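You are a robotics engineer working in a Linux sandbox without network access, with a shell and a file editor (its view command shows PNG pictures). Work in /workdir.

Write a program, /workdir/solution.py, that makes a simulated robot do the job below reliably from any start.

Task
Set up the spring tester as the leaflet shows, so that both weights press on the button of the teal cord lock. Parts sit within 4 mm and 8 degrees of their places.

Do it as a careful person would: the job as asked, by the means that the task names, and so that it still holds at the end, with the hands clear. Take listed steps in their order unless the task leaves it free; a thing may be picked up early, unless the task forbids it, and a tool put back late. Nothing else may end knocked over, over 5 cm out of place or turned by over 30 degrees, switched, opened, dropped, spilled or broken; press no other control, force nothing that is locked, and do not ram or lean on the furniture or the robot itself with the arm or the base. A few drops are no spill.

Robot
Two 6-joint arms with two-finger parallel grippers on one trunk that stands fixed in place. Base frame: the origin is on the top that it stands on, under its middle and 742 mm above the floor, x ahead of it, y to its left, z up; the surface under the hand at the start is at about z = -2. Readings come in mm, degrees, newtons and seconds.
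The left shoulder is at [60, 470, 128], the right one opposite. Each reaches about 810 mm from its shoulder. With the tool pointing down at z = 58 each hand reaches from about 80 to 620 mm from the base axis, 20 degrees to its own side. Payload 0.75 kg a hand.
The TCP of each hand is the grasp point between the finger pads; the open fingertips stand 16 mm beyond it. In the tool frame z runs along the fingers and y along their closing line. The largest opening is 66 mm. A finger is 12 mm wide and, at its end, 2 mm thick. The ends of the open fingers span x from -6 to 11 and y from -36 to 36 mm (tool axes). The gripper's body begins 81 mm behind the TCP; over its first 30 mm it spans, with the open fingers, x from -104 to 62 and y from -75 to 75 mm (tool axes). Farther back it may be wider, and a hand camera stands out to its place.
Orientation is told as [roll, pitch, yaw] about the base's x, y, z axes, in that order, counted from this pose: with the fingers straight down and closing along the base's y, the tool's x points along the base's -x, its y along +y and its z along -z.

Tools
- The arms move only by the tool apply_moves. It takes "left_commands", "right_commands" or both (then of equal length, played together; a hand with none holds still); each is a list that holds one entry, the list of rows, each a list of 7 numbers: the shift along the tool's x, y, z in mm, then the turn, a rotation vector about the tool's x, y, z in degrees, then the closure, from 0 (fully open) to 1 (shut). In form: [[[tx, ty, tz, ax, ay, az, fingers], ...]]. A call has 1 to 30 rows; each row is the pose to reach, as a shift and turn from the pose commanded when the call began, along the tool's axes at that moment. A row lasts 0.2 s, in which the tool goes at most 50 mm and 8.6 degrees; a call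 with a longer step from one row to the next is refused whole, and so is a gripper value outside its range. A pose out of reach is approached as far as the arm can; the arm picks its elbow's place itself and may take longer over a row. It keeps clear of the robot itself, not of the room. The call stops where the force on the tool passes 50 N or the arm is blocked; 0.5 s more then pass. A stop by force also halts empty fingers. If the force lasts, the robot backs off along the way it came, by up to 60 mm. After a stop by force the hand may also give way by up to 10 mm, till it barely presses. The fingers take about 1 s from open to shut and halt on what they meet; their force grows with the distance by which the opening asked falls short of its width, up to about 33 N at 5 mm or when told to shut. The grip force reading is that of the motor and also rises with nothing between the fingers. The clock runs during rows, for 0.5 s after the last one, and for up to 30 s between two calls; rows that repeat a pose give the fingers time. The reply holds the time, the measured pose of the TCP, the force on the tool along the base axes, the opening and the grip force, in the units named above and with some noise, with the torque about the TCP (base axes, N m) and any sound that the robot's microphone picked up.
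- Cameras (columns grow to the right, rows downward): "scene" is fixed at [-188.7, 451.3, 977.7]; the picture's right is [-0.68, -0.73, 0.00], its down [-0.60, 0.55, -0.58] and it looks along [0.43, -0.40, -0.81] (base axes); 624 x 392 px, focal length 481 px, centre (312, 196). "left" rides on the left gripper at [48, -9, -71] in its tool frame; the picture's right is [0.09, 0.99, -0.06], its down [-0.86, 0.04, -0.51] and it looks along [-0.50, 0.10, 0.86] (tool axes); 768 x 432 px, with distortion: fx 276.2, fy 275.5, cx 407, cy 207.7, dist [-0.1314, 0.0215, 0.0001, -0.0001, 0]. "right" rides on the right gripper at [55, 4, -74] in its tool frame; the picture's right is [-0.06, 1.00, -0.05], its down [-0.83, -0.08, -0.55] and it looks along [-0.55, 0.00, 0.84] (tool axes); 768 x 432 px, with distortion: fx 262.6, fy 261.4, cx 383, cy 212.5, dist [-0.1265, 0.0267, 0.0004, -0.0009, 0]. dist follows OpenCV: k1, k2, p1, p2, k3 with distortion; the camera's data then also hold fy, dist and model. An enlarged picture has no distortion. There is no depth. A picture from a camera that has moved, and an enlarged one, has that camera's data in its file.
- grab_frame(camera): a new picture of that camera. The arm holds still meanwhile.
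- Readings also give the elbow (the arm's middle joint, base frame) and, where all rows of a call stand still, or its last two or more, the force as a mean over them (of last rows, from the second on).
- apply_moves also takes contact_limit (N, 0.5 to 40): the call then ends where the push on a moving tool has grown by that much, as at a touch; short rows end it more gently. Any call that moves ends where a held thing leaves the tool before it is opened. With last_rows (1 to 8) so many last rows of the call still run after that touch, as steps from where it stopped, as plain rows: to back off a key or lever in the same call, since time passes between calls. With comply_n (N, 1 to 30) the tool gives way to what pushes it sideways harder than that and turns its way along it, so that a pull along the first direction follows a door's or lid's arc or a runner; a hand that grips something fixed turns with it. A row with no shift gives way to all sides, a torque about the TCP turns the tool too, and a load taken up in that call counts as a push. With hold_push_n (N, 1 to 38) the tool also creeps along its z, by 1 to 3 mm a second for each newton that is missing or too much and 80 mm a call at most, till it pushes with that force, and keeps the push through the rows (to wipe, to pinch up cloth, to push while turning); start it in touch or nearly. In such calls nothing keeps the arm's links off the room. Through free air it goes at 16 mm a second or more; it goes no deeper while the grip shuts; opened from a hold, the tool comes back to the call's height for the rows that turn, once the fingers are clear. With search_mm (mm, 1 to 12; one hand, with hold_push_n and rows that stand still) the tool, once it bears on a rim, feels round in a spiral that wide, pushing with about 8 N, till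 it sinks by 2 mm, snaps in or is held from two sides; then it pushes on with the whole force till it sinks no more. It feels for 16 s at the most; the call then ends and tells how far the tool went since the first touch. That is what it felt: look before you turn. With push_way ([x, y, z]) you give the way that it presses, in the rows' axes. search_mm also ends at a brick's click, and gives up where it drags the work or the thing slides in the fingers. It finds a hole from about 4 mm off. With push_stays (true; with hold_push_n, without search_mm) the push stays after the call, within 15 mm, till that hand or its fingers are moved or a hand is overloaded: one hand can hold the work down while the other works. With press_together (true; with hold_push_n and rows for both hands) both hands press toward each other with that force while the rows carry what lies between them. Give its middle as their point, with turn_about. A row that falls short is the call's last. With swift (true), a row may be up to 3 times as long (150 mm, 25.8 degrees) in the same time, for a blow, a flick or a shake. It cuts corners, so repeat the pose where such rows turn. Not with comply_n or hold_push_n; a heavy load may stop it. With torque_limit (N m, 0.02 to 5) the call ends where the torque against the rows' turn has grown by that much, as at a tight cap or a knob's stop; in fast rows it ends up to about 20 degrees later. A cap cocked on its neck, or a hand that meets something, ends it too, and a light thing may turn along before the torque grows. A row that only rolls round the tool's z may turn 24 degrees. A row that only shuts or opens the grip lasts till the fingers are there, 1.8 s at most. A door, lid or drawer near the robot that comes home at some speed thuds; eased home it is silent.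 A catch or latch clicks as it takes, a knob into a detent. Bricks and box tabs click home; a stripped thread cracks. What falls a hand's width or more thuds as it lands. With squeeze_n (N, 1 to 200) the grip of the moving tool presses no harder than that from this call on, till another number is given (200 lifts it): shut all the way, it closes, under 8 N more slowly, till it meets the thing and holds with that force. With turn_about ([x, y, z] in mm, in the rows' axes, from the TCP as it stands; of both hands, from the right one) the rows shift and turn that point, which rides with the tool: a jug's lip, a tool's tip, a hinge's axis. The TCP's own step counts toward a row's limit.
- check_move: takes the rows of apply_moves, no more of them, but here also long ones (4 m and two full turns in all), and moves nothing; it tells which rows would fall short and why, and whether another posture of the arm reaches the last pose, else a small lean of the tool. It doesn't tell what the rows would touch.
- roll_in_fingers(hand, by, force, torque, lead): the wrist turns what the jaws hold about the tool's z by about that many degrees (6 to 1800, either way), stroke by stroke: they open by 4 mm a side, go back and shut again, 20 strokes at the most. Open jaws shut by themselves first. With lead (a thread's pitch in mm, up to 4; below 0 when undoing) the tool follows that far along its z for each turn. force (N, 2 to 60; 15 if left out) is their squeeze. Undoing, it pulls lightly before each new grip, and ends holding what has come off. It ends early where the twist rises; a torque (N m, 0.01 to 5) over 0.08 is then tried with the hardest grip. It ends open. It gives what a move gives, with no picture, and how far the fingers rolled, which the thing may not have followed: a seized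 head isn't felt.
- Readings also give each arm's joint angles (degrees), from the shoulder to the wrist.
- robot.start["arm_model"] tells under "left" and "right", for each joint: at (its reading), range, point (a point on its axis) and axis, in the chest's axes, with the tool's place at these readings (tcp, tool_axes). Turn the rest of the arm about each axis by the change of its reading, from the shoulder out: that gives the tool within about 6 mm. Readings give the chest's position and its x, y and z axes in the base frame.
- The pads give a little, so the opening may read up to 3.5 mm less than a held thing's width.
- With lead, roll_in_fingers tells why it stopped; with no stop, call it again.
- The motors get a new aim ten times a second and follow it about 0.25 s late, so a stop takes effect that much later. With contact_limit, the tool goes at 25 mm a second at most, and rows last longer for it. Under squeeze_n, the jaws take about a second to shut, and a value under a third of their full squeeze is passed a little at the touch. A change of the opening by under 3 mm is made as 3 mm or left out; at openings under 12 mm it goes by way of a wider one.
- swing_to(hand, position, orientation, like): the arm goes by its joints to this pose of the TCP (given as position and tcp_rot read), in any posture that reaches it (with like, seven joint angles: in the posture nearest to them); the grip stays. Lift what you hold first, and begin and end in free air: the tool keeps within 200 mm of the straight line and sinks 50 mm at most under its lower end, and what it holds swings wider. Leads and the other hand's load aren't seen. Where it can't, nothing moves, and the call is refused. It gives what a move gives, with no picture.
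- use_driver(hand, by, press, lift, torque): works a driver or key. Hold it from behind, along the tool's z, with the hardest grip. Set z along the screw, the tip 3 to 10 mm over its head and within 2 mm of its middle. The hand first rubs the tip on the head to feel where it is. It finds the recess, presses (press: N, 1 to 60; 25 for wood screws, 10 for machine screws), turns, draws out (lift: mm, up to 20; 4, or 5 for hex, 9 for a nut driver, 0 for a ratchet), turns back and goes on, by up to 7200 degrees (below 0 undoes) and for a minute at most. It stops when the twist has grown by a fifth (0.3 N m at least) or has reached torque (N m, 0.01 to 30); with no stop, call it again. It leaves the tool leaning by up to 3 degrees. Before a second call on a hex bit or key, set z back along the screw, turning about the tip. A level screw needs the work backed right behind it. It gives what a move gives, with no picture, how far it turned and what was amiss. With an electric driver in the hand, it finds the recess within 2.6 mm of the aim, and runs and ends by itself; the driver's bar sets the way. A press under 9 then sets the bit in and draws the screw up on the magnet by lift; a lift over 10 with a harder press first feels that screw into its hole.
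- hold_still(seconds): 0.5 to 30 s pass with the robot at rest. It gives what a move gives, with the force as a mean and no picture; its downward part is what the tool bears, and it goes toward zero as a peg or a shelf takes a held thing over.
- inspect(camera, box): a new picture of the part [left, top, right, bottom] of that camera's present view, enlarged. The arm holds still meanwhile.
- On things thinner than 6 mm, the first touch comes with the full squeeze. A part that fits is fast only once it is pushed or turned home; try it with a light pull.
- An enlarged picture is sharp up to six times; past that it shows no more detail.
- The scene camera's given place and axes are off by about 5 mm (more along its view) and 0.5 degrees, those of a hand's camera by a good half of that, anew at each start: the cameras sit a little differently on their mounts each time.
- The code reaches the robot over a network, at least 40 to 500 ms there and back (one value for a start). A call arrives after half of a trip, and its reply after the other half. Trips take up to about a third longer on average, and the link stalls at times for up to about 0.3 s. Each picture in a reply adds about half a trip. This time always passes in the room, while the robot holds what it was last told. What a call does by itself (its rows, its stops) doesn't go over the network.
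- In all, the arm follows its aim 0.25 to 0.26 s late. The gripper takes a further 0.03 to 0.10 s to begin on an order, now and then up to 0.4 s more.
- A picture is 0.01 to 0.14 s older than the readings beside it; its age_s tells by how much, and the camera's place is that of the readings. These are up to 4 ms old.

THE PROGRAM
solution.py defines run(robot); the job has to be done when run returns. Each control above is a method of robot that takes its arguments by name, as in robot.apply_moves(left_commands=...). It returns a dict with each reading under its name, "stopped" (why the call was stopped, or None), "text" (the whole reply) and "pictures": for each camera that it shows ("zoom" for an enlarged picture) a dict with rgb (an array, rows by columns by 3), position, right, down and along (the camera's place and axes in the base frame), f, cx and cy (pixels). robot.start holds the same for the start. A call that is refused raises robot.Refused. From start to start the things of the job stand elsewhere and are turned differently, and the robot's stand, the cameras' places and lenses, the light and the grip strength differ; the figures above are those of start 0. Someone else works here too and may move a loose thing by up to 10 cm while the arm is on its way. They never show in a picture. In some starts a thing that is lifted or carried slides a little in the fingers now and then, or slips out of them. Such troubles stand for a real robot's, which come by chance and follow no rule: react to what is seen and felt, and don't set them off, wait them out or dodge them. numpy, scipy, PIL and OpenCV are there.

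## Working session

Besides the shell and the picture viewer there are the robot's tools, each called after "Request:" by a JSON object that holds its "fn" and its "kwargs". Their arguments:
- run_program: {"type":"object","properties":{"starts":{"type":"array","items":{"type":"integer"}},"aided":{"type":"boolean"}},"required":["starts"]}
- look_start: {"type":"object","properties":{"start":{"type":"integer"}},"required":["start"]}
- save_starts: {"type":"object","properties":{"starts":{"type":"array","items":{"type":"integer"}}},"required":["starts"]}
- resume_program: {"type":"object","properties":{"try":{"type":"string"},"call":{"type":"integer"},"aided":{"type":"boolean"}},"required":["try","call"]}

Start 0 reads:
time_s: 0.0
left_position: [301.4, 404.1, 339.0]
left_tcp_rot: [0.3, 0.8, 0.0]
left_ft_force: [-0.2, -0.3, 0.2]
left_moment: [0.02, -0.01, 0.02]
left_gripper_width: 66.0
left_finger_force: 0.1
left_joint angles: [15.4, -16.4, 0.0, 85.6, -0.1, 111.6, 15.3]
left_elbow: [34.1, 476.9, 432.9]
right_position: [394.0, -469.5, 201.4]
right_tcp_rot: [-0.1, 1.3, -0.2]
right_ft_force: [0.4, 0.2, -0.2]
right_moment: [0.01, -0.07, 0.0]
right_gripper_width: 66.0
right_finger_force: 0.0
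right_joint angles: [0.1, -3.7, 0.0, 99.5, -0.1, 85.5, 0.2]
right_elbow: [100.1, -470.1, 430.9]
chest position: [-0.0, -0.1, 127.9]
chest axes: [[1.0, 0.0, 0.0], [0.0, 1.0, 0.0], [0.0, 0.0, 1.0]]
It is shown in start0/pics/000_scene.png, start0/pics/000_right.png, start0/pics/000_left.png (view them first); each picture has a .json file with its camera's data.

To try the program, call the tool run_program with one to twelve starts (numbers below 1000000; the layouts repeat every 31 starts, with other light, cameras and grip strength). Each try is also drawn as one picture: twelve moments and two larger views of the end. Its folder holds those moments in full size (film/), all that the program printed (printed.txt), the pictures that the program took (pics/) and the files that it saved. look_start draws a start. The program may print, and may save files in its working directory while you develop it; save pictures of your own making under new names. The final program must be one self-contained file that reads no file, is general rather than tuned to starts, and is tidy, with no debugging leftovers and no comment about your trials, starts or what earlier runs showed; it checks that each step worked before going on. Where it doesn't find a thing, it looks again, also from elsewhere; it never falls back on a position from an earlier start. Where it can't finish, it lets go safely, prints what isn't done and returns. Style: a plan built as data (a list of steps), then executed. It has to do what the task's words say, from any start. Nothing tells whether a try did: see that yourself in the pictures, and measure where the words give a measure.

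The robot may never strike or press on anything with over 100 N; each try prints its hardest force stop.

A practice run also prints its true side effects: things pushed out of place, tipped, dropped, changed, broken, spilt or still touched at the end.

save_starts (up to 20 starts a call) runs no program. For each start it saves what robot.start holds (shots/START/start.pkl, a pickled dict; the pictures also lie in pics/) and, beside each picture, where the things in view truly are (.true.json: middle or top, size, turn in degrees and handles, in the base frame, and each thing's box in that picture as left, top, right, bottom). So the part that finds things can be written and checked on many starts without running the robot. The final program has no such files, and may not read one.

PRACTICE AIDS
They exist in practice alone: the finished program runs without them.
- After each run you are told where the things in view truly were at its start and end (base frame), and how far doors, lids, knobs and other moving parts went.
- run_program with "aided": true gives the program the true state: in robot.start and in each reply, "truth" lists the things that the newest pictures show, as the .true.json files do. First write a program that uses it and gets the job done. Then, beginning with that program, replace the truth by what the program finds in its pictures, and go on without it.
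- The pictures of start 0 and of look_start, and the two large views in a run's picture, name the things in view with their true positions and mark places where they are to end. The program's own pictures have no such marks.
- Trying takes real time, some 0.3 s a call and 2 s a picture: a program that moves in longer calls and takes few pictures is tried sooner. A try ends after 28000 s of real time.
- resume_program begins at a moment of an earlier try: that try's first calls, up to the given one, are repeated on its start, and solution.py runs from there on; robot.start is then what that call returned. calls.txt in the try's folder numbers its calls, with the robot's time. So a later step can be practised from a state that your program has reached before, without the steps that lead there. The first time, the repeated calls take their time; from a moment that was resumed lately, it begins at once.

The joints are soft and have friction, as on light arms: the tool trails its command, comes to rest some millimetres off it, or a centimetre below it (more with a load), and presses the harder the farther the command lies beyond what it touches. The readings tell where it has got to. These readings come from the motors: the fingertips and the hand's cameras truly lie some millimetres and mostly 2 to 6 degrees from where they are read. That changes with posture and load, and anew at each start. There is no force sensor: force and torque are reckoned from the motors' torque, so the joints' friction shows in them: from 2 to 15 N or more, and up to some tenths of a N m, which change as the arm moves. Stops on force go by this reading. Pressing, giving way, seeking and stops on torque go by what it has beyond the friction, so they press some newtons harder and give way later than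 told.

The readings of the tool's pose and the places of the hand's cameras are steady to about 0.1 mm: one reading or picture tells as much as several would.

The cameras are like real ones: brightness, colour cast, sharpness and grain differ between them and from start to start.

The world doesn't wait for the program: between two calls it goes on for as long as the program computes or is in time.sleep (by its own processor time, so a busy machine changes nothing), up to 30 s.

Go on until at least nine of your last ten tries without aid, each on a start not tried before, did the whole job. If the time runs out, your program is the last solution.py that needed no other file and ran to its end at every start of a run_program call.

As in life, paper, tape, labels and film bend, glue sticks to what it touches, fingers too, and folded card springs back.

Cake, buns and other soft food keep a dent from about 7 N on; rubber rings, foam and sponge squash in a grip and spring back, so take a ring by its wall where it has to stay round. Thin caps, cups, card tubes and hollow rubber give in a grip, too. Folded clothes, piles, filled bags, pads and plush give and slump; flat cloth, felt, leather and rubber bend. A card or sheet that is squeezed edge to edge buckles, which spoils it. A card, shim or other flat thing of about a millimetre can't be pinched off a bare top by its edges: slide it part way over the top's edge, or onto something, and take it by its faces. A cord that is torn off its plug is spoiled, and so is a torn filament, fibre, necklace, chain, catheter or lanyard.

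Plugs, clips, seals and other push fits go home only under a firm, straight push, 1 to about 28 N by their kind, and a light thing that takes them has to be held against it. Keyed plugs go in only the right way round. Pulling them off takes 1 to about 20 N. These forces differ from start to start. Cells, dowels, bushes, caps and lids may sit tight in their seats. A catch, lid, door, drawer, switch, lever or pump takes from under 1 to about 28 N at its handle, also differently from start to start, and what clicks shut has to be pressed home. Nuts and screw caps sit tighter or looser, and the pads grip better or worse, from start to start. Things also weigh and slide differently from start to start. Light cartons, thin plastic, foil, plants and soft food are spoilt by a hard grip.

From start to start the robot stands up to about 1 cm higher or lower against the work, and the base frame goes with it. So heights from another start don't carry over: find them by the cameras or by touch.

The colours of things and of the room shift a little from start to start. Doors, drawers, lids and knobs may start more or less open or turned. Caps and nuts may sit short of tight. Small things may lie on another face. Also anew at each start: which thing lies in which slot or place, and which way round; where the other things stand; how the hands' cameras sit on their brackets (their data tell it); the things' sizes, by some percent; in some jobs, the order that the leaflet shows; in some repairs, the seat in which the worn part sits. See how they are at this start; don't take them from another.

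```bash
cd /workdir; ls -laR . | head -50; cat start0/pics/*.json; nproc; free -g
```

```text
.:
total 16
drwxr-xr-x  4 agent agent 4096 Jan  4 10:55 .
drwxr-xr-x 22 root  root  4096 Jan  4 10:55 ..
drwxr-xr-x  2 agent agent 4096 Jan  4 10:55 pics
drwxr-xr-x  3 agent agent 4096 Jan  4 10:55 start0

./pics:
total 8
drwxr-xr-x 2 agent agent 4096 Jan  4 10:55 .
drwxr-xr-x 4 agent agent 4096 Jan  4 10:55 ..

./start0:
total 12
drwxr-xr-x 3 agent agent 4096 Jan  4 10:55 .
drwxr-xr-x 4 agent agent 4096 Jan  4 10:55 ..
drwxr-xr-x 2 agent agent 4096 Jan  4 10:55 pics

./start0/pics:
total 1296
drwxr-xr-x 2 agent agent   4096 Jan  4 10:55 .
drwxr-xr-x 3 agent agent   4096 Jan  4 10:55 ..
-rw-r--r-- 1 agent agent    273 Jan  1  1970 000_left.json
-rw-r--r-- 1 agent agent 433040 Jan  1  1970 000_left.png
-rw-r--r-- 1 agent agent    275 Jan  1  1970 000_right.json
-rw-r--r-- 1 agent agent 453283 Jan  1  1970 000_right.png
-rw-r--r-- 1 agent agent    197 Jan  1  1970 000_scene.json
-rw-r--r-- 1 agent agent 417311 Jan  1  1970 000_scene.png
{"position": [253.8, 394.9, 410.6], "right": [-0.0875, 0.9936, 0.0714], "down": [0.8684, 0.041, 0.4943], "along": [0.4881, 0.1052, -0.8664], "f": 276.2, "cx": 407.0, "cy": 207.7, "fy": 275.5, "dist": [-0.1314, 0.0215, 0.0001, -0.0001, 0], "model": "radial", "age_s": 0.032}{"position": [340.4, -466.5, 274.9], "right": [0.0655, 0.9969, 0.0429], "down": [0.8471, -0.0782, 0.5256], "along": [0.5274, 0.0019, -0.8497], "f": 262.6, "cx": 383.0, "cy": 212.5, "fy": 261.4, "dist": [-0.1265, 0.0267, 0.0004, -0.0009, 0], "model": "radial", "age_s": 0.021}{"position": [-188.7, 451.3, 977.7], "right": [-0.6786, -0.7345, 0.0], "down": [-0.5968, 0.5514, -0.5829], "along": [0.4281, -0.3955, -0.8126], "f": 480.7, "cx": 312.0, "cy": 196.0, "age_s": 0.044}2
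               total        used        free      shared  buff/cache   available
Mem:               3           0           3           0           0           3
Swap:              0           0           0
```

View /workdir/start0/pics/000_scene.png

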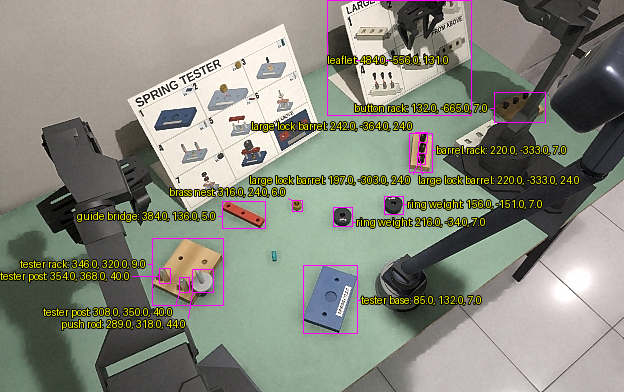

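View /workdir/start0/pics/000_right.png

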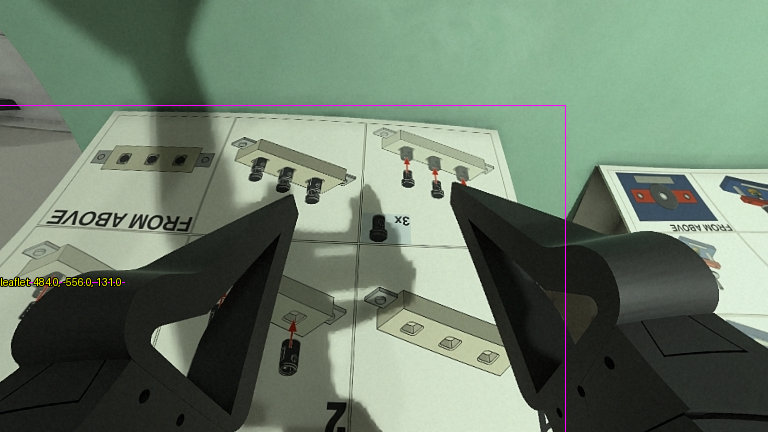

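View /workdir/start0/pics/000_left.png

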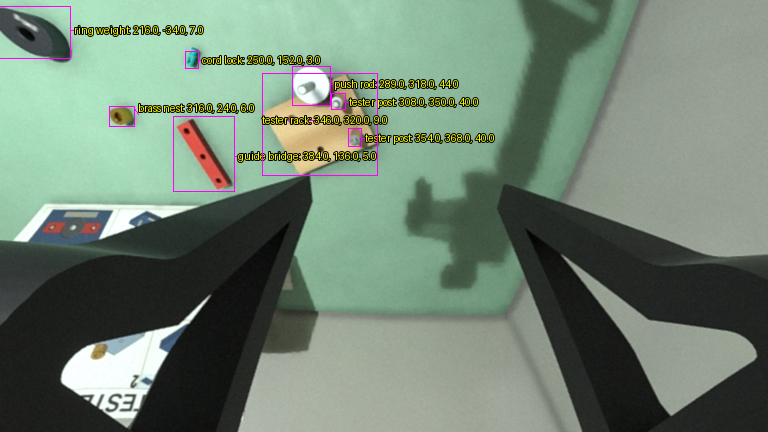

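```bash
cd /workdir; cat > solution.py <<'E'
import pickle
def run(robot):
    s=robot.start
    print({k:v for k,v in s.items() if k!='pictures'})
    for box in ([120,20,330,215],[135,90,225,160],[195,65,265,125],[245,40,315,100],[160,125,230,180],[215,100,280,150],[260,75,320,120],[170,160,240,215],[225,130,285,180],[270,100,325,150],[290,255,370,340],[145,230,235,310],[215,190,310,270]):
        r=robot.inspect(camera='scene',box=box)
    print(r['text'])
    print({k:(v if k!='rgb' else v.shape) for k,v in r['pictures']['zoom'].items()})
E
```

```text
(no output)
```

Request:
{"fn": "run_program", "kwargs": {"starts": [0], "aided": true}}

```text
start 0: the program ran to its end; ended at 3 s after 13 calls; force stops 0; side effects: none; picture: runs/001_start0/film.png
truly, at the start (base frame, mm): tester base middle [85.0, 132.0, 7.0], turned -62.0 degrees; brass nest middle [316.0, 24.0, 6.0], turned -153.0 degrees; cord lock middle [250.0, 152.0, 3.0], turned -35.0 degrees; tester post middle [308.0, 350.0, 40.0], turned -25.0 degrees; tester post middle [354.0, 368.0, 40.0], turned -52.0 degrees; guide bridge middle [384.0, 136.0, 5.0], turned 19.0 degrees; push rod middle [289.0, 318.0, 44.0], turned -3.0 degrees; ring weight middle [156.0, -151.0, 7.0], turned 64.0 degrees; ring weight middle [216.0, -34.0, 7.0], turned -130.0 degrees; leaflet middle [484.0, -556.0, 131.0], turned -97.0 degrees; large lock barrel middle [242.0, -364.0, 24.0], turned -44.0 degrees; large lock barrel middle [220.0, -333.0, 24.0], turned -89.0 degrees; barrel rack middle [220.0, -333.0, 7.0], turned -54.0 degrees; large lock barrel middle [197.0, -303.0, 24.0], turned -29.0 degrees; tester rack middle [346.0, 320.0, 9.0], turned -68.0 degrees; button rack middle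 [132.0, -665.0, 7.0], turned -102.0 degrees
truly, at the end (base frame, mm): tester base middle [85.0, 132.0, 7.0], turned -62.0 degrees; brass nest middle [316.0, 24.0, 6.0], turned -153.0 degrees; cord lock middle [250.0, 152.0, 3.0], turned -35.0 degrees; tester post middle [308.0, 350.0, 40.0], turned -25.0 degrees; tester post middle [354.0, 368.0, 40.0], turned -52.0 degrees; guide bridge middle [384.0, 136.0, 5.0], turned 19.0 degrees; push rod middle [289.0, 318.0, 44.0], turned -3.0 degrees; ring weight middle [156.0, -151.0, 7.0], turned 64.0 degrees; ring weight middle [216.0, -34.0, 7.0], turned -130.0 degrees; leaflet middle [484.0, -556.0, 131.0], turned -97.0 degrees; large lock barrel middle [242.0, -364.0, 24.0], turned -44.0 degrees; large lock barrel middle [220.0, -333.0, 24.0], turned -89.0 degrees; barrel rack middle [220.0, -333.0, 7.0], turned -54.0 degrees; large lock barrel middle [197.0, -303.0, 24.0], turned -29.0 degrees; tester rack middle [346.0, 320.0, 9.0], turned -68.0 degrees; button rack middle [132.0, -665.0, 7.0], turned -102.0 degrees
 'yaw': -44.0, 'tilt': 0, 'foot_top_z': [10.0, 37.0]}, {'name': 'large lock barrel', 'centre': [220.0, -333.0, 24.0], 'size': [14.0, 16.0, 27.0], 'yaw': -89.0, 'tilt': 0, 'foot_top_z': [10.0, 37.0]}, {'name': 'barrel rack', 'centre': [220.0, -333.0, 7.0], 'size': [112.0, 50.0, 18.0], 'yaw': -54.0, 'tilt': 0, 'foot_top_z': [-2.0, 16.0]}, {'name': 'large lock barrel', 'centre': [197.0, -303.0, 24.0], 'size': [14.0, 16.0, 27.0], 'yaw': -29.0, 'tilt': 0, 'foot_top_z': [10.0, 37.0]}, {'name': 'tester rack', 'centre': [346.0, 320.0, 9.0], 'size': [124.0, 100.0, 22.0], 'yaw': -68.0, 'tilt': 0, 'foot_top_z': [-2.0, 20.0]}, {'name': 'button rack', 'centre': [132.0, -665.0, 7.0], 'size': [112.0, 84.0, 18.0],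 'yaw': -102.0, 'tilt': 0, 'foot_top_z': [-2.0, 16.0]}], 'arm_model': {'left': {'at': [15.39, -16.35, 0.0, 85.65, -0.11, 111.63, 15.32], 'range': [[-175.0, 175.0], [-104.0, 70.0], [0.0, 0.0], [2.0, 178.0], [-175.0, 175.0], [-105.0, 126.0], [-175.0, 175.0]], 'point': [[60.0, 470.0, -48.0], [60.0, 470.0, 0.0], [60.0, 470.0, 0.0], [33.7, 477.3, 304.7], [214.0, 427.6, 375.4], [304.2, 402.8, 410.7], [302.6, 403.4, 306.0]], 'axis': [[0.0, 0.0, -1.0], [0.2654, 0.9641, 0.0], [0.0, 0.0, 0.0], [0.2654, 0.9641, 0.0], [-0.9019, 0.2482, -0.3535], [0.2647, 0.9643, 0.0017], [0.0151, -0.0059, 0.9999]], 'slides': [False, False, False, False, False, False, False], 'tcp': [301.3, 404.0, 211.0], 'tool_axes': [[-0.9999, -0.0003, 0.0143], [-0.0002, 1.0, 0.0059], [-0.0143, 0.0059, -0.9999]]}, 'right': {'at': [0.12, -3.72, 0.0, 99.47, -0.08, 85.55, 0.24], 'range': [[-175.0, 175.0], [-104.0, 70.0], [0.0, 0.0], [2.0, 178.0], [-175.0, 175.0], [-105.0, 126.0], [-175.0, 175.0]], 'point': [[60.0, -470.0, -48.0], [60.0, -470.0, 0.0], [60.0, -470.0, 0.0], [100.0, -469.9, 303.3], [299.0, -469.5, 283.2], [398.5, -469.3, 273.2], [396.1, -469.4, 168.5]], 'axis': [[0.0, 0.0, 1.0], [-0.0021, 1.0, 0.0], [0.0, 0.0, 0.0], [-0.0021, 1.0, 0.0], [0.995, 0.0021, -0.1003], [-0.0022, 1.0, -0.0013], [-0.0227, -0.0014, -0.9997]], 'slides': [False, False, False, False, False, False, False], 'tcp': [394.0, -469.6, 73.5], 'tool_axes': [[-0.9998, 0.0028, 0.0219], [0.0028, 1.0, -0.0014], [-0.0219, -0.0014, -0.9998]]}}}
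4.90 times; it has an f, cx and cy of its own
{'position': array([-188.7,  451.3,  977.7]), 'right': array([-0.6786, -0.7345,  0.    ]), 'down': array([-0.5968,  0.5514, -0.5829]), 'along': array([ 0.4281, -0.3955, -0.8126]), 'f': 2355.6, 'cx': 554.5, 'cy': 29.4, 'age_s': 0.033, 'rgb': (392, 624, 3)}
```

Request:
{"fn": "save_starts", "kwargs": {"starts": [0,1,2,3,4,5,6,7,8,9,10,11,12,13,14,15,16,17,18,19]}}

```text
shots/0: start.pkl, pics/000_scene.true.json, pics/000_right.true.json, pics/000_left.true.json
shots/1: start.pkl, pics/000_scene.true.json, pics/000_right.true.json, pics/000_left.true.json
shots/2: start.pkl, pics/000_scene.true.json, pics/000_right.true.json, pics/000_left.true.json
shots/3: start.pkl, pics/000_scene.true.json, pics/000_right.true.json, pics/000_left.true.json
shots/4: start.pkl, pics/000_scene.true.json, pics/000_right.true.json, pics/000_left.true.json
shots/5: start.pkl, pics/000_scene.true.json, pics/000_right.true.json, pics/000_left.true.json
shots/6: start.pkl, pics/000_scene.true.json, pics/000_right.true.json, pics/000_left.true.json
shots/7: start.pkl, pics/000_scene.true.json, pics/000_right.true.json, pics/000_left.true.json
shots/8: start.pkl, pics/000_scene.true.json, pics/000_right.true.json, pics/000_left.true.json
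shots/9: start.pkl, pics/000_scene.true.json, pics/000_right.true.json, pics/000_left.true.json
shots/10: start.pkl, pics/000_scene.true.json, pics/000_right.true.json, pics/000_left.true.json
shots/11: start.pkl, pics/000_scene.true.json, pics/000_right.true.json, pics/000_left.true.json
shots/12: start.pkl, pics/000_scene.true.json, pics/000_right.true.json, pics/000_left.true.json
shots/13: start.pkl, pics/000_scene.true.json, pics/000_right.true.json, pics/000_left.true.json
shots/14: start.pkl, pics/000_scene.true.json, pics/000_right.true.json, pics/000_left.true.json
shots/15: start.pkl, pics/000_scene.true.json, pics/000_right.true.json, pics/000_left.true.json
shots/16: start.pkl, pics/000_scene.true.json, pics/000_right.true.json, pics/000_left.true.json
shots/17: start.pkl, pics/000_scene.true.json, pics/000_right.true.json, pics/000_left.true.json
shots/18: start.pkl, pics/000_scene.true.json, pics/000_right.true.json, pics/000_left.true.json
shots/19: start.pkl, pics/000_scene.true.json, pics/000_right.true.json, pics/000_left.true.json
```

```bash
cd /workdir; ls -R runs/001_start0; cat runs/001_start0/printed.txt | head -c 6000; echo; cat runs/001_start0/calls.txt; cat shots/0/pics/000_left.true.json
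```

```text
runs/001_start0:
calls.txt
film
film.png
pics
printed.txt
solution.py

runs/001_start0/film:
00_0s.png
01_0s.png
02_0s.png
03_0s.png
04_0s.png
05_0s.png
06_3s.png
07_3s.png
08_3s.png
09_3s.png
10_3s.png
11_3s.png

runs/001_start0/pics:
000_left.json
000_left.png
000_right.json
000_right.png
000_scene.json
000_scene.png
001_zoom.json
001_zoom.png
002_zoom.json
002_zoom.png
003_zoom.json
003_zoom.png
004_zoom.json
004_zoom.png
005_zoom.json
005_zoom.png
006_zoom.json
006_zoom.png
007_zoom.json
007_zoom.png
008_zoom.json
008_zoom.png
009_zoom.json
009_zoom.png
010_zoom.json
010_zoom.png
011_zoom.json
011_zoom.png
012_zoom.json
012_zoom.png
013_zoom.json
013_zoom.png
{'stopped': None, 'text': 'time_s: 0.0\nleft_position: [301.4, 404.1, 339.0]\nleft_tcp_rot: [0.3, 0.8, 0.0]\nleft_ft_force: [-0.2, -0.3, 0.2]\nleft_moment: [0.02, -0.01, 0.02]\nleft_gripper_width: 66.0\nleft_finger_force: 0.1\nleft_joint angles: [15.4, -16.4, 0.0, 85.6, -0.1, 111.6, 15.3]\nleft_elbow: [34.1, 476.9, 432.9]\nright_position: [394.0, -469.5, 201.4]\nright_tcp_rot: [-0.1, 1.3, -0.2]\nright_ft_force: [0.4, 0.2, -0.2]\nright_moment: [0.01, -0.07, 0.0]\nright_gripper_width: 66.0\nright_finger_force: 0.0\nright_joint angles: [0.1, -3.7, 0.0, 99.5, -0.1, 85.5, 0.2]\nright_elbow: [100.1, -470.1, 430.9]\nchest position: [-0.0, -0.1, 127.9]\nchest axes: [[1.0, 0.0, 0.0], [0.0, 1.0, 0.0], [0.0, 0.0, 1.0]]', 'time_s': 0.0, 'left_position': [301.4, 404.1, 339.0], 'left_tcp_rot': [0.3, 0.8, 0.0], 'left_ft_force': [-0.2, -0.3, 0.2], 'left_moment': [0.02, -0.01, 0.02], 'left_gripper_width': 66.0, 'left_finger_force': 0.1, 'left_joint angles': [15.4, -16.4, 0.0, 85.6, -0.1, 111.6, 15.3], 'left_elbow': [34.1, 476.9, 432.9], 'right_position': [394.0, -469.5, 201.4], 'right_tcp_rot': [-0.1, 1.3, -0.2], 'right_ft_force':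 [0.4, 0.2, -0.2], 'right_moment': [0.01, -0.07, 0.0], 'right_gripper_width': 66.0, 'right_finger_force': 0.0, 'right_joint angles': [0.1, -3.7, 0.0, 99.5, -0.1, 85.5, 0.2], 'right_elbow': [100.1, -470.1, 430.9], 'chest position': [-0.0, -0.1, 127.9], 'chest axes': [[1.0, 0.0, 0.0], [0.0, 1.0, 0.0], [0.0, 0.0, 1.0]], 'truth': [{'name': 'tester base', 'centre': [85.0, 132.0, 7.0], 'size': [130.0, 80.0, 18.0], 'yaw': -62.0, 'tilt': 0, 'foot_top_z': [-2.0, 16.0]}, {'name': 'brass nest', 'centre': [316.0, 24.0, 6.0], 'size': [24.0, 24.0, 16.0], 'yaw': -153.0, 'tilt': 0, 'foot_top_z': [-2.0, 14.0]}, {'name': 'cord lock', 'centre': [250.0, 152.0, 3.0], 'size': [11.0, 11.0, 16.0], 'yaw': -35.0, 'tilt': 90, 'foot_top_z': [-2.0, 9.0]}, {'name': 'tester post', 'centre': [308.0, 350.0, 40.0], 'size': [14.0, 14.0, 59.0], 'yaw': -25.0, 'tilt': 0, 'foot_top_z': [11.0, 70.0]}, {'name': 'tester post', 'centre': [354.0, 368.0, 40.0], 'size': [14.0, 14.0, 59.0], 'yaw': -52.0, 'tilt': 0, 'foot_top_z': [11.0, 70.0]}, {'name': 'guide bridge', 'centre': [384.0, 136.0, 5.0], 'size': [108.0, 22.0, 14.0], 'yaw': 19.0, 'tilt': 0, 'foot_top_z': [-2.0, 12.0]}, {'name': 'push rod', 'centre': [289.0, 318.0, 44.0], 'size': [44.0, 44.0, 91.0], 'yaw': -3.0, 'tilt': 0, 'foot_top_z': [-2.0, 89.0]}, {'name': 'ring weight', 'centre': [156.0, -151.0, 7.0], 'size': [44.0, 44.0, 18.0], 'yaw': 64.0, 'tilt': 0, 'foot_top_z': [-2.0, 16.0]}, {'name': 'ring weight', 'centre': [216.0, -34.0, 7.0], 'size': [44.0, 44.0, 18.0], 'yaw': -130.0, 'tilt': 0, 'foot_top_z': [-2.0, 16.0]}, {'name': 'leaflet', 'centre': [484.0, -556.0, 131.0], 'size': [420.0, 193.0, 265.0], 'yaw': -97.0, 'tilt': 0, 'foot_top_z': [-2.0, 263.0]}, {'name': 'large lock barrel', 'centre': [242.0, -364.0, 24.0], 'size': [14.0, 16.0, 27.0], 'yaw': -44.0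, 'tilt': 0, 'foot_top_z': [10.0, 37.0]}, {'name': 'large lock barrel', 'centre': [220.0, -333.0, 24.0], 'size': [14.0, 16.0, 27.0], 'yaw': -89.0, 'tilt': 0, 'foot_top_z': [10.0, 37.0]}, {'name': 'barrel rack', 'centre': [220.0, -333.0, 7.0], 'size': [112.0, 50.0, 18.0], 'yaw': -54.0, 'tilt': 0, 'foot_top_z': [-2.0, 16.0]}, {'name': 'large lock barrel', 'centre': [197.0, -303.0, 24.0], 'size': [14.0, 16.0, 27.0], 'yaw': -29.0, 'tilt': 0, 'foot_top_z': [10.0, 37.0]}, {'name': 'tester rack', 'centre': [346.0, 320.0, 9.0], 'size': [124.0, 100.0, 22.0], 'yaw': -68.0, 'tilt': 0, 'foot_top_z': [-2.0, 20.0]}, {'name': 'button rack', 'centre': [132.0, -665.0, 7.0], 'size': [112.0, 84.0, 18.0], 'yaw': -102.0, 'tilt': 0, 'foot_top_z': [-2.0, 16.0]}], 'arm_model': {'left': {'at': [15.39, -16.35, 0.0, 85.65, -0.11, 111.63, 15.32], 'range': [[-175.0, 175.0], [-104.0, 70.0], [0.0, 0.0], [2.0, 178.0], [-175.0, 175.0], [-105.0, 126.0], [-175.0, 175.0]], 'point': [[60.0, 470.0, -48.0], [60.0, 470.0, 0.0], [60.0, 470.0, 0.0], [33.7, 477.3, 304.7], [214.0, 427.6, 375.4], [304.2, 402.8, 410.7], [302.6, 403.4, 306.0]], 'axis': [[0.0, 0.0, -1.0], [0.2654, 0.9641, 0.0], [0.0, 0.0, 0.0], [0.2654, 0.9641, 0.0], [-0.9019, 0.2482, -0.3535], [0.2647, 0.9643, 0.0017], [0.0151, -0.0059, 0.9999]], 'slides': [False, False, False, False, False, False, False], 'tcp': [301.3, 404.0, 211.0], 'tool_axes': [[-0.9999, -0.0003, 0.0143], [-0.0002, 1.0, 0.0059], [-0.0143, 0.0059, -0.9999]]}, 'right': {'at': [0.12, -3.72, 0.0, 99.47, -0.08, 85.55, 0.24], 'range': [[-175.0, 175.0], [-104.0, 70.0], [0.0, 0.0], [2.0, 178.0], [-175.0, 175.0], [-105.0, 126.0], [-175.0, 175.0]], 'point': [[60.0, -470.0, -48.0], [60.0, -470.0, 0.0], [60.0, -470.0, 0.0], [100.0, -469.9, 303.3], [299.0, -469.5, 283.2], [398.5, -469.3, 273.2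], [396.1, -469.4, 168.5]], 'axis': [[0.0, 0.0, 1.0], [-0.0021, 1.0, 0.0], [0.0, 0.0, 0.0], [-0.0021, 1.0, 0.0], [0.995, 0.0021, -0.1003], [-0.0022, 1.0, -0.0013], [-0.0227, -0.0014, -0.9997]], 'slides': [False, False, False, False, False, False, False], 'tcp': [394.0, -469.6, 73.5], 'tool_axes': [[-0.9998, 0.0028, 0.0219], [0.0028, 1.0, -0.0014], [-0.0219, -0.0014, -0.9998]]}}}
4.90 times; it has an f, cx and cy of its own
{'position': array([-188.7,  451.3,  977.7]), 'right': array([-0.6786, -0.7345,  0.    ]), 'down': array([-0.5968,  0.5514, -0.5829]), 'along': array([ 0.4281, -0.3955, -0.8126]), 'f': 2355.6, 'cx': 554.5, 'cy': 29.4, 'age_s': 0.033, 'rgb': (392, 624, 3)}

1 0.1 s inspect
2 0.3 s inspect
3 0.6 s inspect
4 0.9 s inspect
5 1.1 s inspect
6 1.4 s inspect
7 1.6 s inspect
8 1.8 s inspect
9 2.1 s inspect
10 2.3 s inspect
11 2.6 s inspect
12 2.9 s inspect
13 3.1 s inspect
{"time_s": 0.0, "things": [{"name": "tester base", "centre": [85.0, 132.0, 7.0], "size": [130.0, 80.0, 18.0], "yaw": -62.0, "tilt": 0, "foot_top_z": [-2.0, 16.0]}, {"name": "brass nest", "centre": [316.0, 24.0, 6.0], "size": [24.0, 24.0, 16.0], "yaw": -153.0, "tilt": 0, "foot_top_z": [-2.0, 14.0], "box": [109, 106, 134, 126]}, {"name": "cord lock", "centre": [250.0, 152.0, 3.0], "size": [11.0, 11.0, 16.0], "yaw": -35.0, "tilt": 90, "foot_top_z": [-2.0, 9.0], "box": [185, 51, 198, 68]}, {"name": "tester post", "centre": [308.0, 350.0, 40.0], "size": [14.0, 14.0, 59.0], "yaw": -25.0, "tilt": 0, "foot_top_z": [11.0, 70.0], "box": [331, 93, 345, 109]}, {"name": "tester post", "centre": [354.0, 368.0, 40.0], "size": [14.0, 14.0, 59.0], "yaw": -52.0, "tilt": 0, "foot_top_z": [11.0, 70.0], "box": [348, 128, 361, 146]}, {"name": "guide bridge", "centre": [384.0, 136.0, 5.0], "size": [108.0, 22.0, 14.0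], "yaw": 19.0, "tilt": 0, "foot_top_z": [-2.0, 12.0], "box": [173, 116, 234, 191]}, {"name": "push rod", "centre": [289.0, 318.0, 44.0], "size": [44.0, 44.0, 91.0], "yaw": -3.0, "tilt": 0, "foot_top_z": [-2.0, 89.0], "box": [292, 66, 330, 105]}, {"name": "ring weight", "centre": [156.0, -151.0, 7.0], "size": [44.0, 44.0, 18.0], "yaw": 64.0, "tilt": 0, "foot_top_z": [-2.0, 16.0]}, {"name": "ring weight", "centre": [216.0, -34.0, 7.0], "size": [44.0, 44.0, 18.0], "yaw": -130.0, "tilt": 0, "foot_top_z": [-2.0, 16.0], "box": [-11, 6, 70, 58]}, {"name": "leaflet", "centre": [484.0, -556.0, 131.0], "size": [420.0, 193.0, 265.0], "yaw": -97.0, "tilt": 0, "foot_top_z": [-2.0, 263.0]}, {"name": "large lock barrel", "centre": [242.0, -364.0, 24.0], "size": [14.0, 16.0, 27.0], "yaw": -44.0, "tilt": 0, "foot_top_z": [10.0, 37.0]}, {"name": "large lock barrel", "centre": [220.0, -333.0, 24.0], "size": [14.0, 16.0, 27.0], "yaw": -89.0, "tilt": 0, "foot_top_z": [10.0, 37.0]}, {"name": "barrel rack", "centre": [220.0, -333.0, 7.0], "size": [112.0, 50.0, 18.0], "yaw": -54.0, "tilt": 0, "foot_top_z": [-2.0, 16.0]}, {"name": "large lock barrel", "centre": [197.0, -303.0, 24.0], "size": [14.0, 16.0, 27.0], "yaw": -29.0, "tilt": 0, "foot_top_z": [10.0, 37.0]}, {"name": "tester rack", "centre": [346.0, 320.0, 9.0], "size": [124.0, 100.0, 22.0], "yaw": -68.0, "tilt": 0, "foot_top_z": [-2.0, 20.0], "box": [262, 73, 377, 175]}, {"name": "button rack", "centre": [132.0, -665.0, 7.0], "size": [112.0, 84.0, 18.0], "yaw": -102.0, "tilt": 0, "foot_top_z": [-2.0, 16.0]}]}
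```

```bash
cd /workdir; mkdir -p tools v; cat > tools/mont.py <<'E'
import sys
from PIL import Image, ImageDraw
def mont(out, files, cols, scale=1.0):
    ims=[Image.open(f).convert('RGB') for f in files]
    w=max(i.width for i in ims);h=max(i.height for i in ims)
    w2,h2=int(w*scale),int(h*scale)
    rows=(len(ims)+cols-1)//cols
    M=Image.new('RGB',(w2*cols,h2*rows))
    for k,i in enumerate(ims):
        i=i.resize((int(i.width*scale),int(i.height*scale)),Image.LANCZOS)
        ImageDraw.Draw(i).text((3,3),'/'.join(files[k].split('/')[-3:]),fill=(255,255,0))
        M.paste(i,((k%cols)*w2,(k//cols)*h2))
    M.save(out)
if __name__=='__main__':
    mont(sys.argv[1],sys.argv[4:],int(sys.argv[2]),float(sys.argv[3]))
E
python3 tools/mont.py v/a.png 3 1 runs/001_start0/pics/00[2-9]_zoom.png runs/001_start0/pics/010_zoom.png;python3 tools/mont.py v/b.png 2 1 runs/001_start0/pics/001_zoom.png runs/001_start0/pics/01[1-3]_zoom.png
```

```text
(no output)
```

View /workdir/v/a.png

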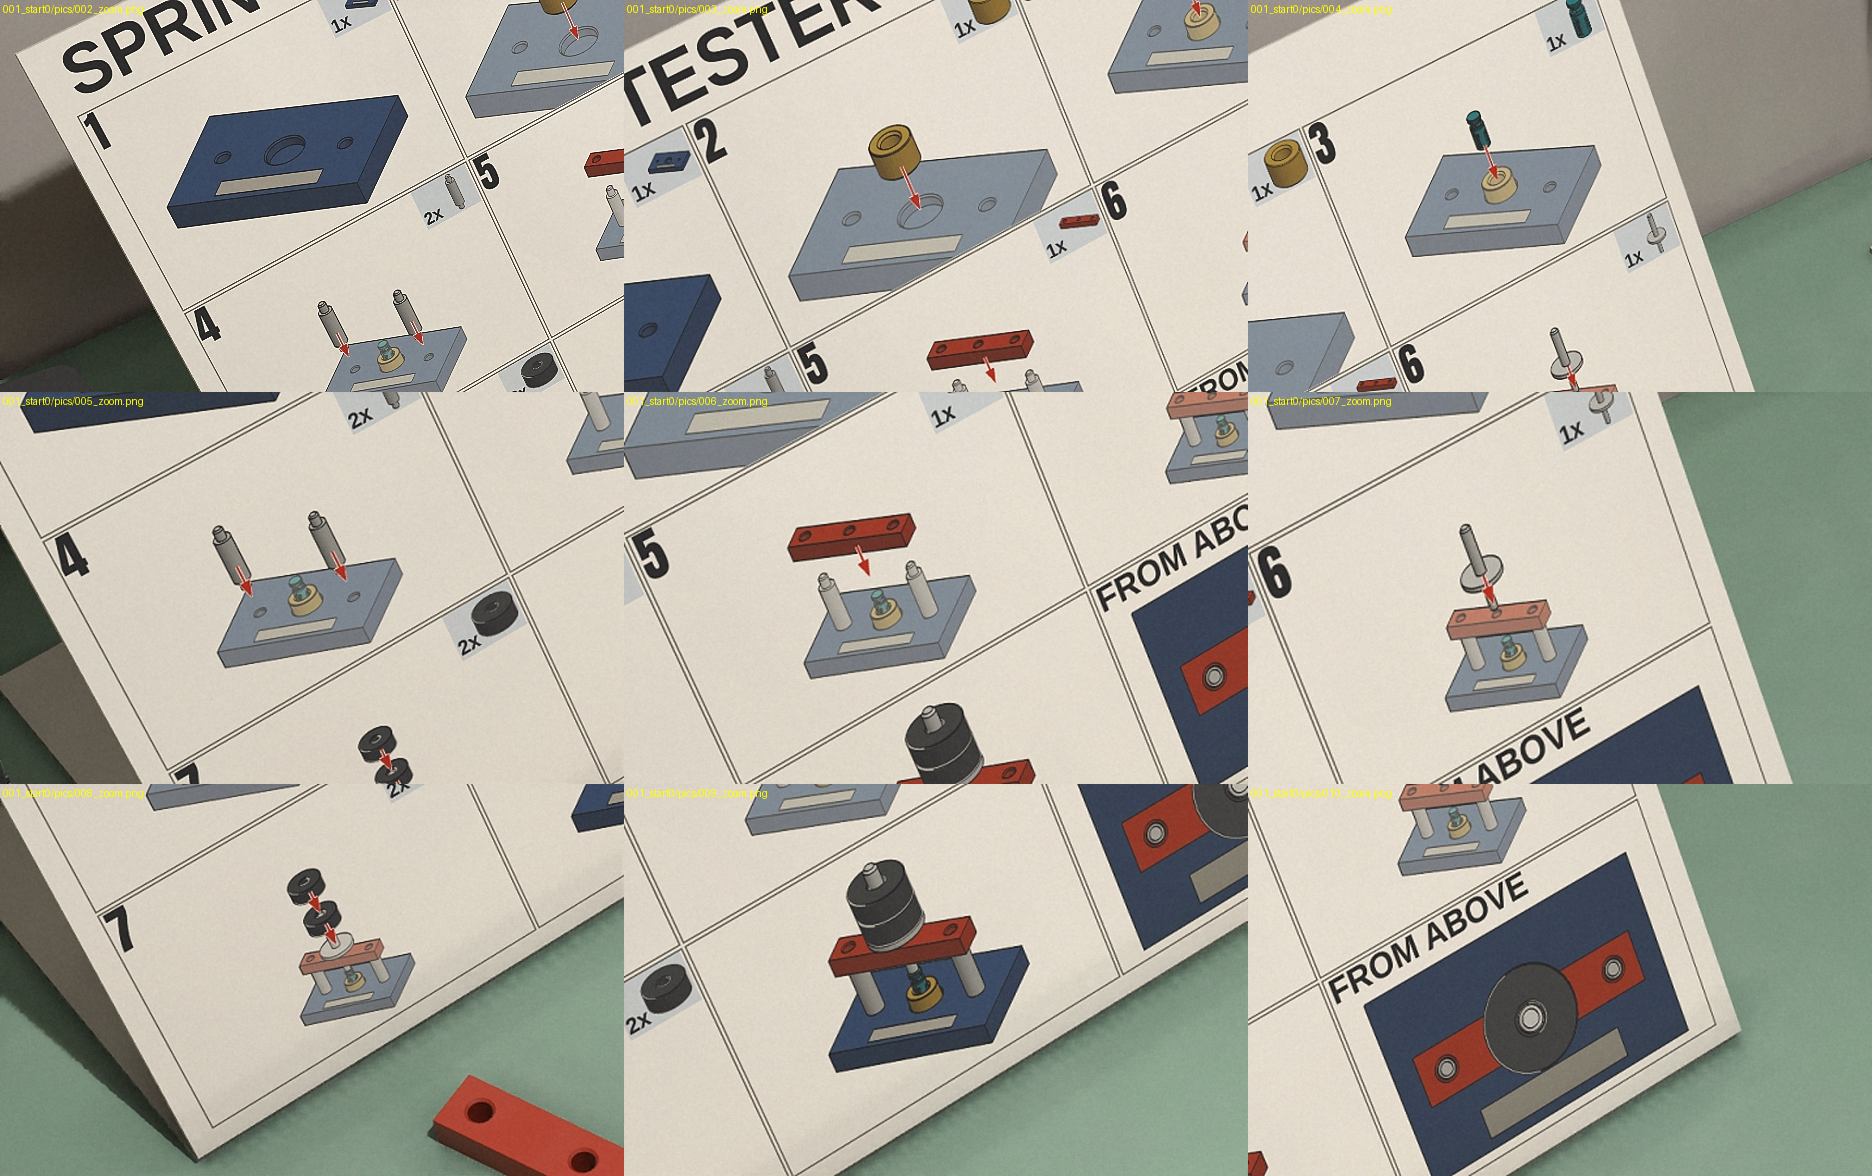

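View /workdir/v/b.png

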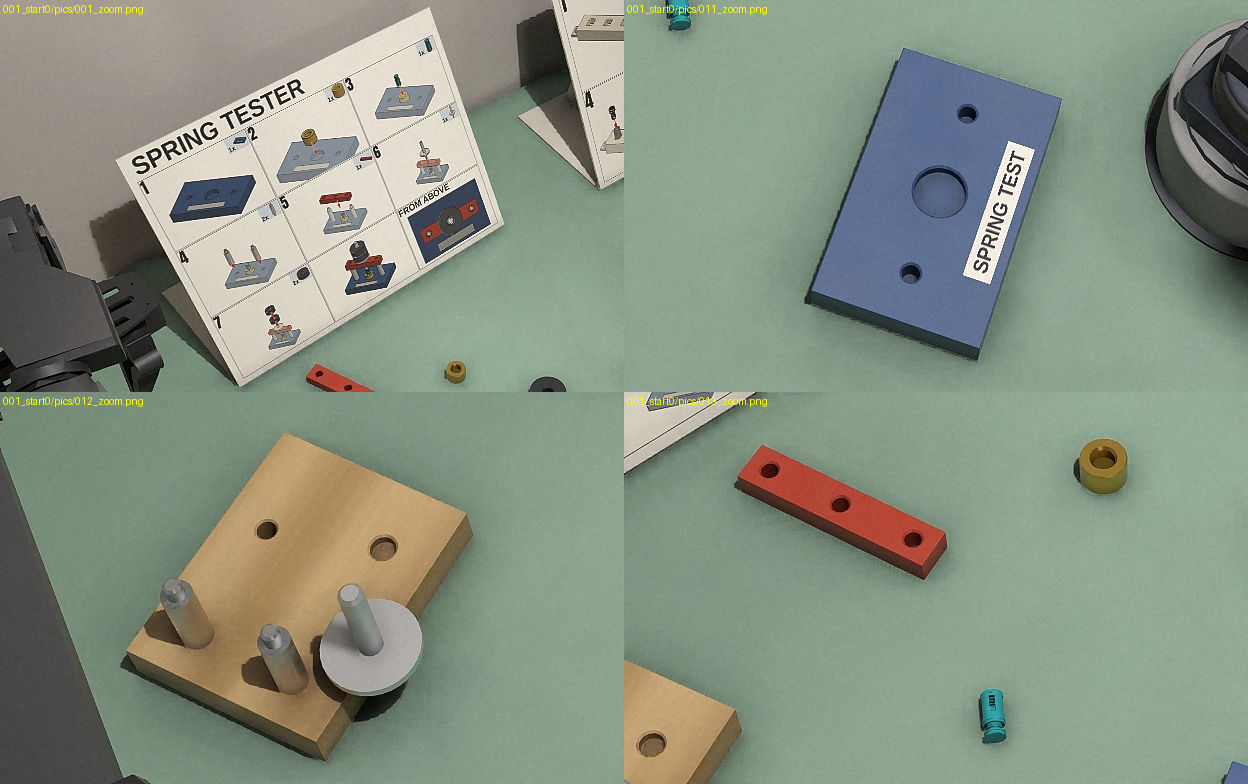

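```bash
cd /workdir; cat > tools/truths.py <<'E'
import json,sys,glob,os
for s in sorted(int(x) for x in os.listdir('shots')):
    seen={}
    for c in ('scene','left','right'):
        for t in json.load(open(f'shots/{s}/pics/000_{c}.true.json'))['things']:
            seen[(t['name'],tuple(t['centre']))]=t
    print('START',s)
    for t in seen.values():
        if t['name'] in ('large lock barrel',): continue
        print('   ',t['name'],t['centre'],t['size'],t['yaw'],t['tilt'],t['foot_top_z'],{k:v for k,v in t.items() if k not in('name','centre','size','yaw','tilt','foot_top_z','box')})
E
python3 tools/truths.py | head -130; python3 tools/mont.py v/a.png 3 1 $(for i in 1 2 3 4 5 6 7 8 9; do echo shots/$i/pics/000_scene.png; done)
```

```text
START 0
    tester base [85.0, 132.0, 7.0] [130.0, 80.0, 18.0] -62.0 0 [-2.0, 16.0] {}
    brass nest [316.0, 24.0, 6.0] [24.0, 24.0, 16.0] -153.0 0 [-2.0, 14.0] {}
    cord lock [250.0, 152.0, 3.0] [11.0, 11.0, 16.0] -35.0 90 [-2.0, 9.0] {}
    tester post [308.0, 350.0, 40.0] [14.0, 14.0, 59.0] -25.0 0 [11.0, 70.0] {}
    tester post [354.0, 368.0, 40.0] [14.0, 14.0, 59.0] -52.0 0 [11.0, 70.0] {}
    guide bridge [384.0, 136.0, 5.0] [108.0, 22.0, 14.0] 19.0 0 [-2.0, 12.0] {}
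    push rod [289.0, 318.0, 44.0] [44.0, 44.0, 91.0] -3.0 0 [-2.0, 89.0] {}
    ring weight [156.0, -151.0, 7.0] [44.0, 44.0, 18.0] 64.0 0 [-2.0, 16.0] {}
    ring weight [216.0, -34.0, 7.0] [44.0, 44.0, 18.0] -130.0 0 [-2.0, 16.0] {}
    leaflet [484.0, -556.0, 131.0] [420.0, 193.0, 265.0] -97.0 0 [-2.0, 263.0] {}
    barrel rack [220.0, -333.0, 7.0] [112.0, 50.0, 18.0] -54.0 0 [-2.0, 16.0] {}
    tester rack [346.0, 320.0, 9.0] [124.0, 100.0, 22.0] -68.0 0 [-2.0, 20.0] {}
    button rack [132.0, -665.0, 7.0] [112.0, 84.0, 18.0] -102.0 0 [-2.0, 16.0] {}
START 1
    tester base [232.0, 82.0, 4.0] [130.0, 80.0, 18.0] -88.0 0 [-5.0, 13.0] {}
    brass nest [156.0, 240.0, 3.0] [24.0, 24.0, 16.0] -152.0 0 [-5.0, 11.0] {}
    cord lock [289.0, 91.0, 1.0] [11.0, 11.0, 16.0] -42.0 90 [-5.0, 6.0] {}
    tester post [275.0, 329.0, 37.0] [14.0, 14.0, 59.0] -178.0 0 [8.0, 67.0] {}
    tester post [324.0, 320.0, 37.0] [14.0, 14.0, 59.0] 37.0 0 [8.0, 67.0] {}
    guide bridge [362.0, 151.0, 2.0] [108.0, 22.0, 14.0] -108.0 0 [-5.0, 9.0] {}
    push rod [429.0, 281.0, 41.0] [44.0, 44.0, 91.0] 118.0 0 [-5.0, 86.0] {}
    ring weight [357.0, -87.0, 4.0] [44.0, 44.0, 18.0] 7.0 0 [-5.0, 13.0] {}
    ring weight [446.0, 79.0, 4.0] [44.0, 44.0, 18.0] -110.0 0 [-5.0, 13.0] {}Traceback (most recent call last):
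  File "/workdir/tools/truths.py", line 10, in <module>
    print('   ',t['name'],t['centre'],t['size'],t['yaw'],t['tilt'],t['foot_top_z'],{k:v for k,v in t.items() if k not in('name','centre','size','yaw','tilt','foot_top_z','box')})
                                      ~^^^^^^^^
KeyError: 'size'
```

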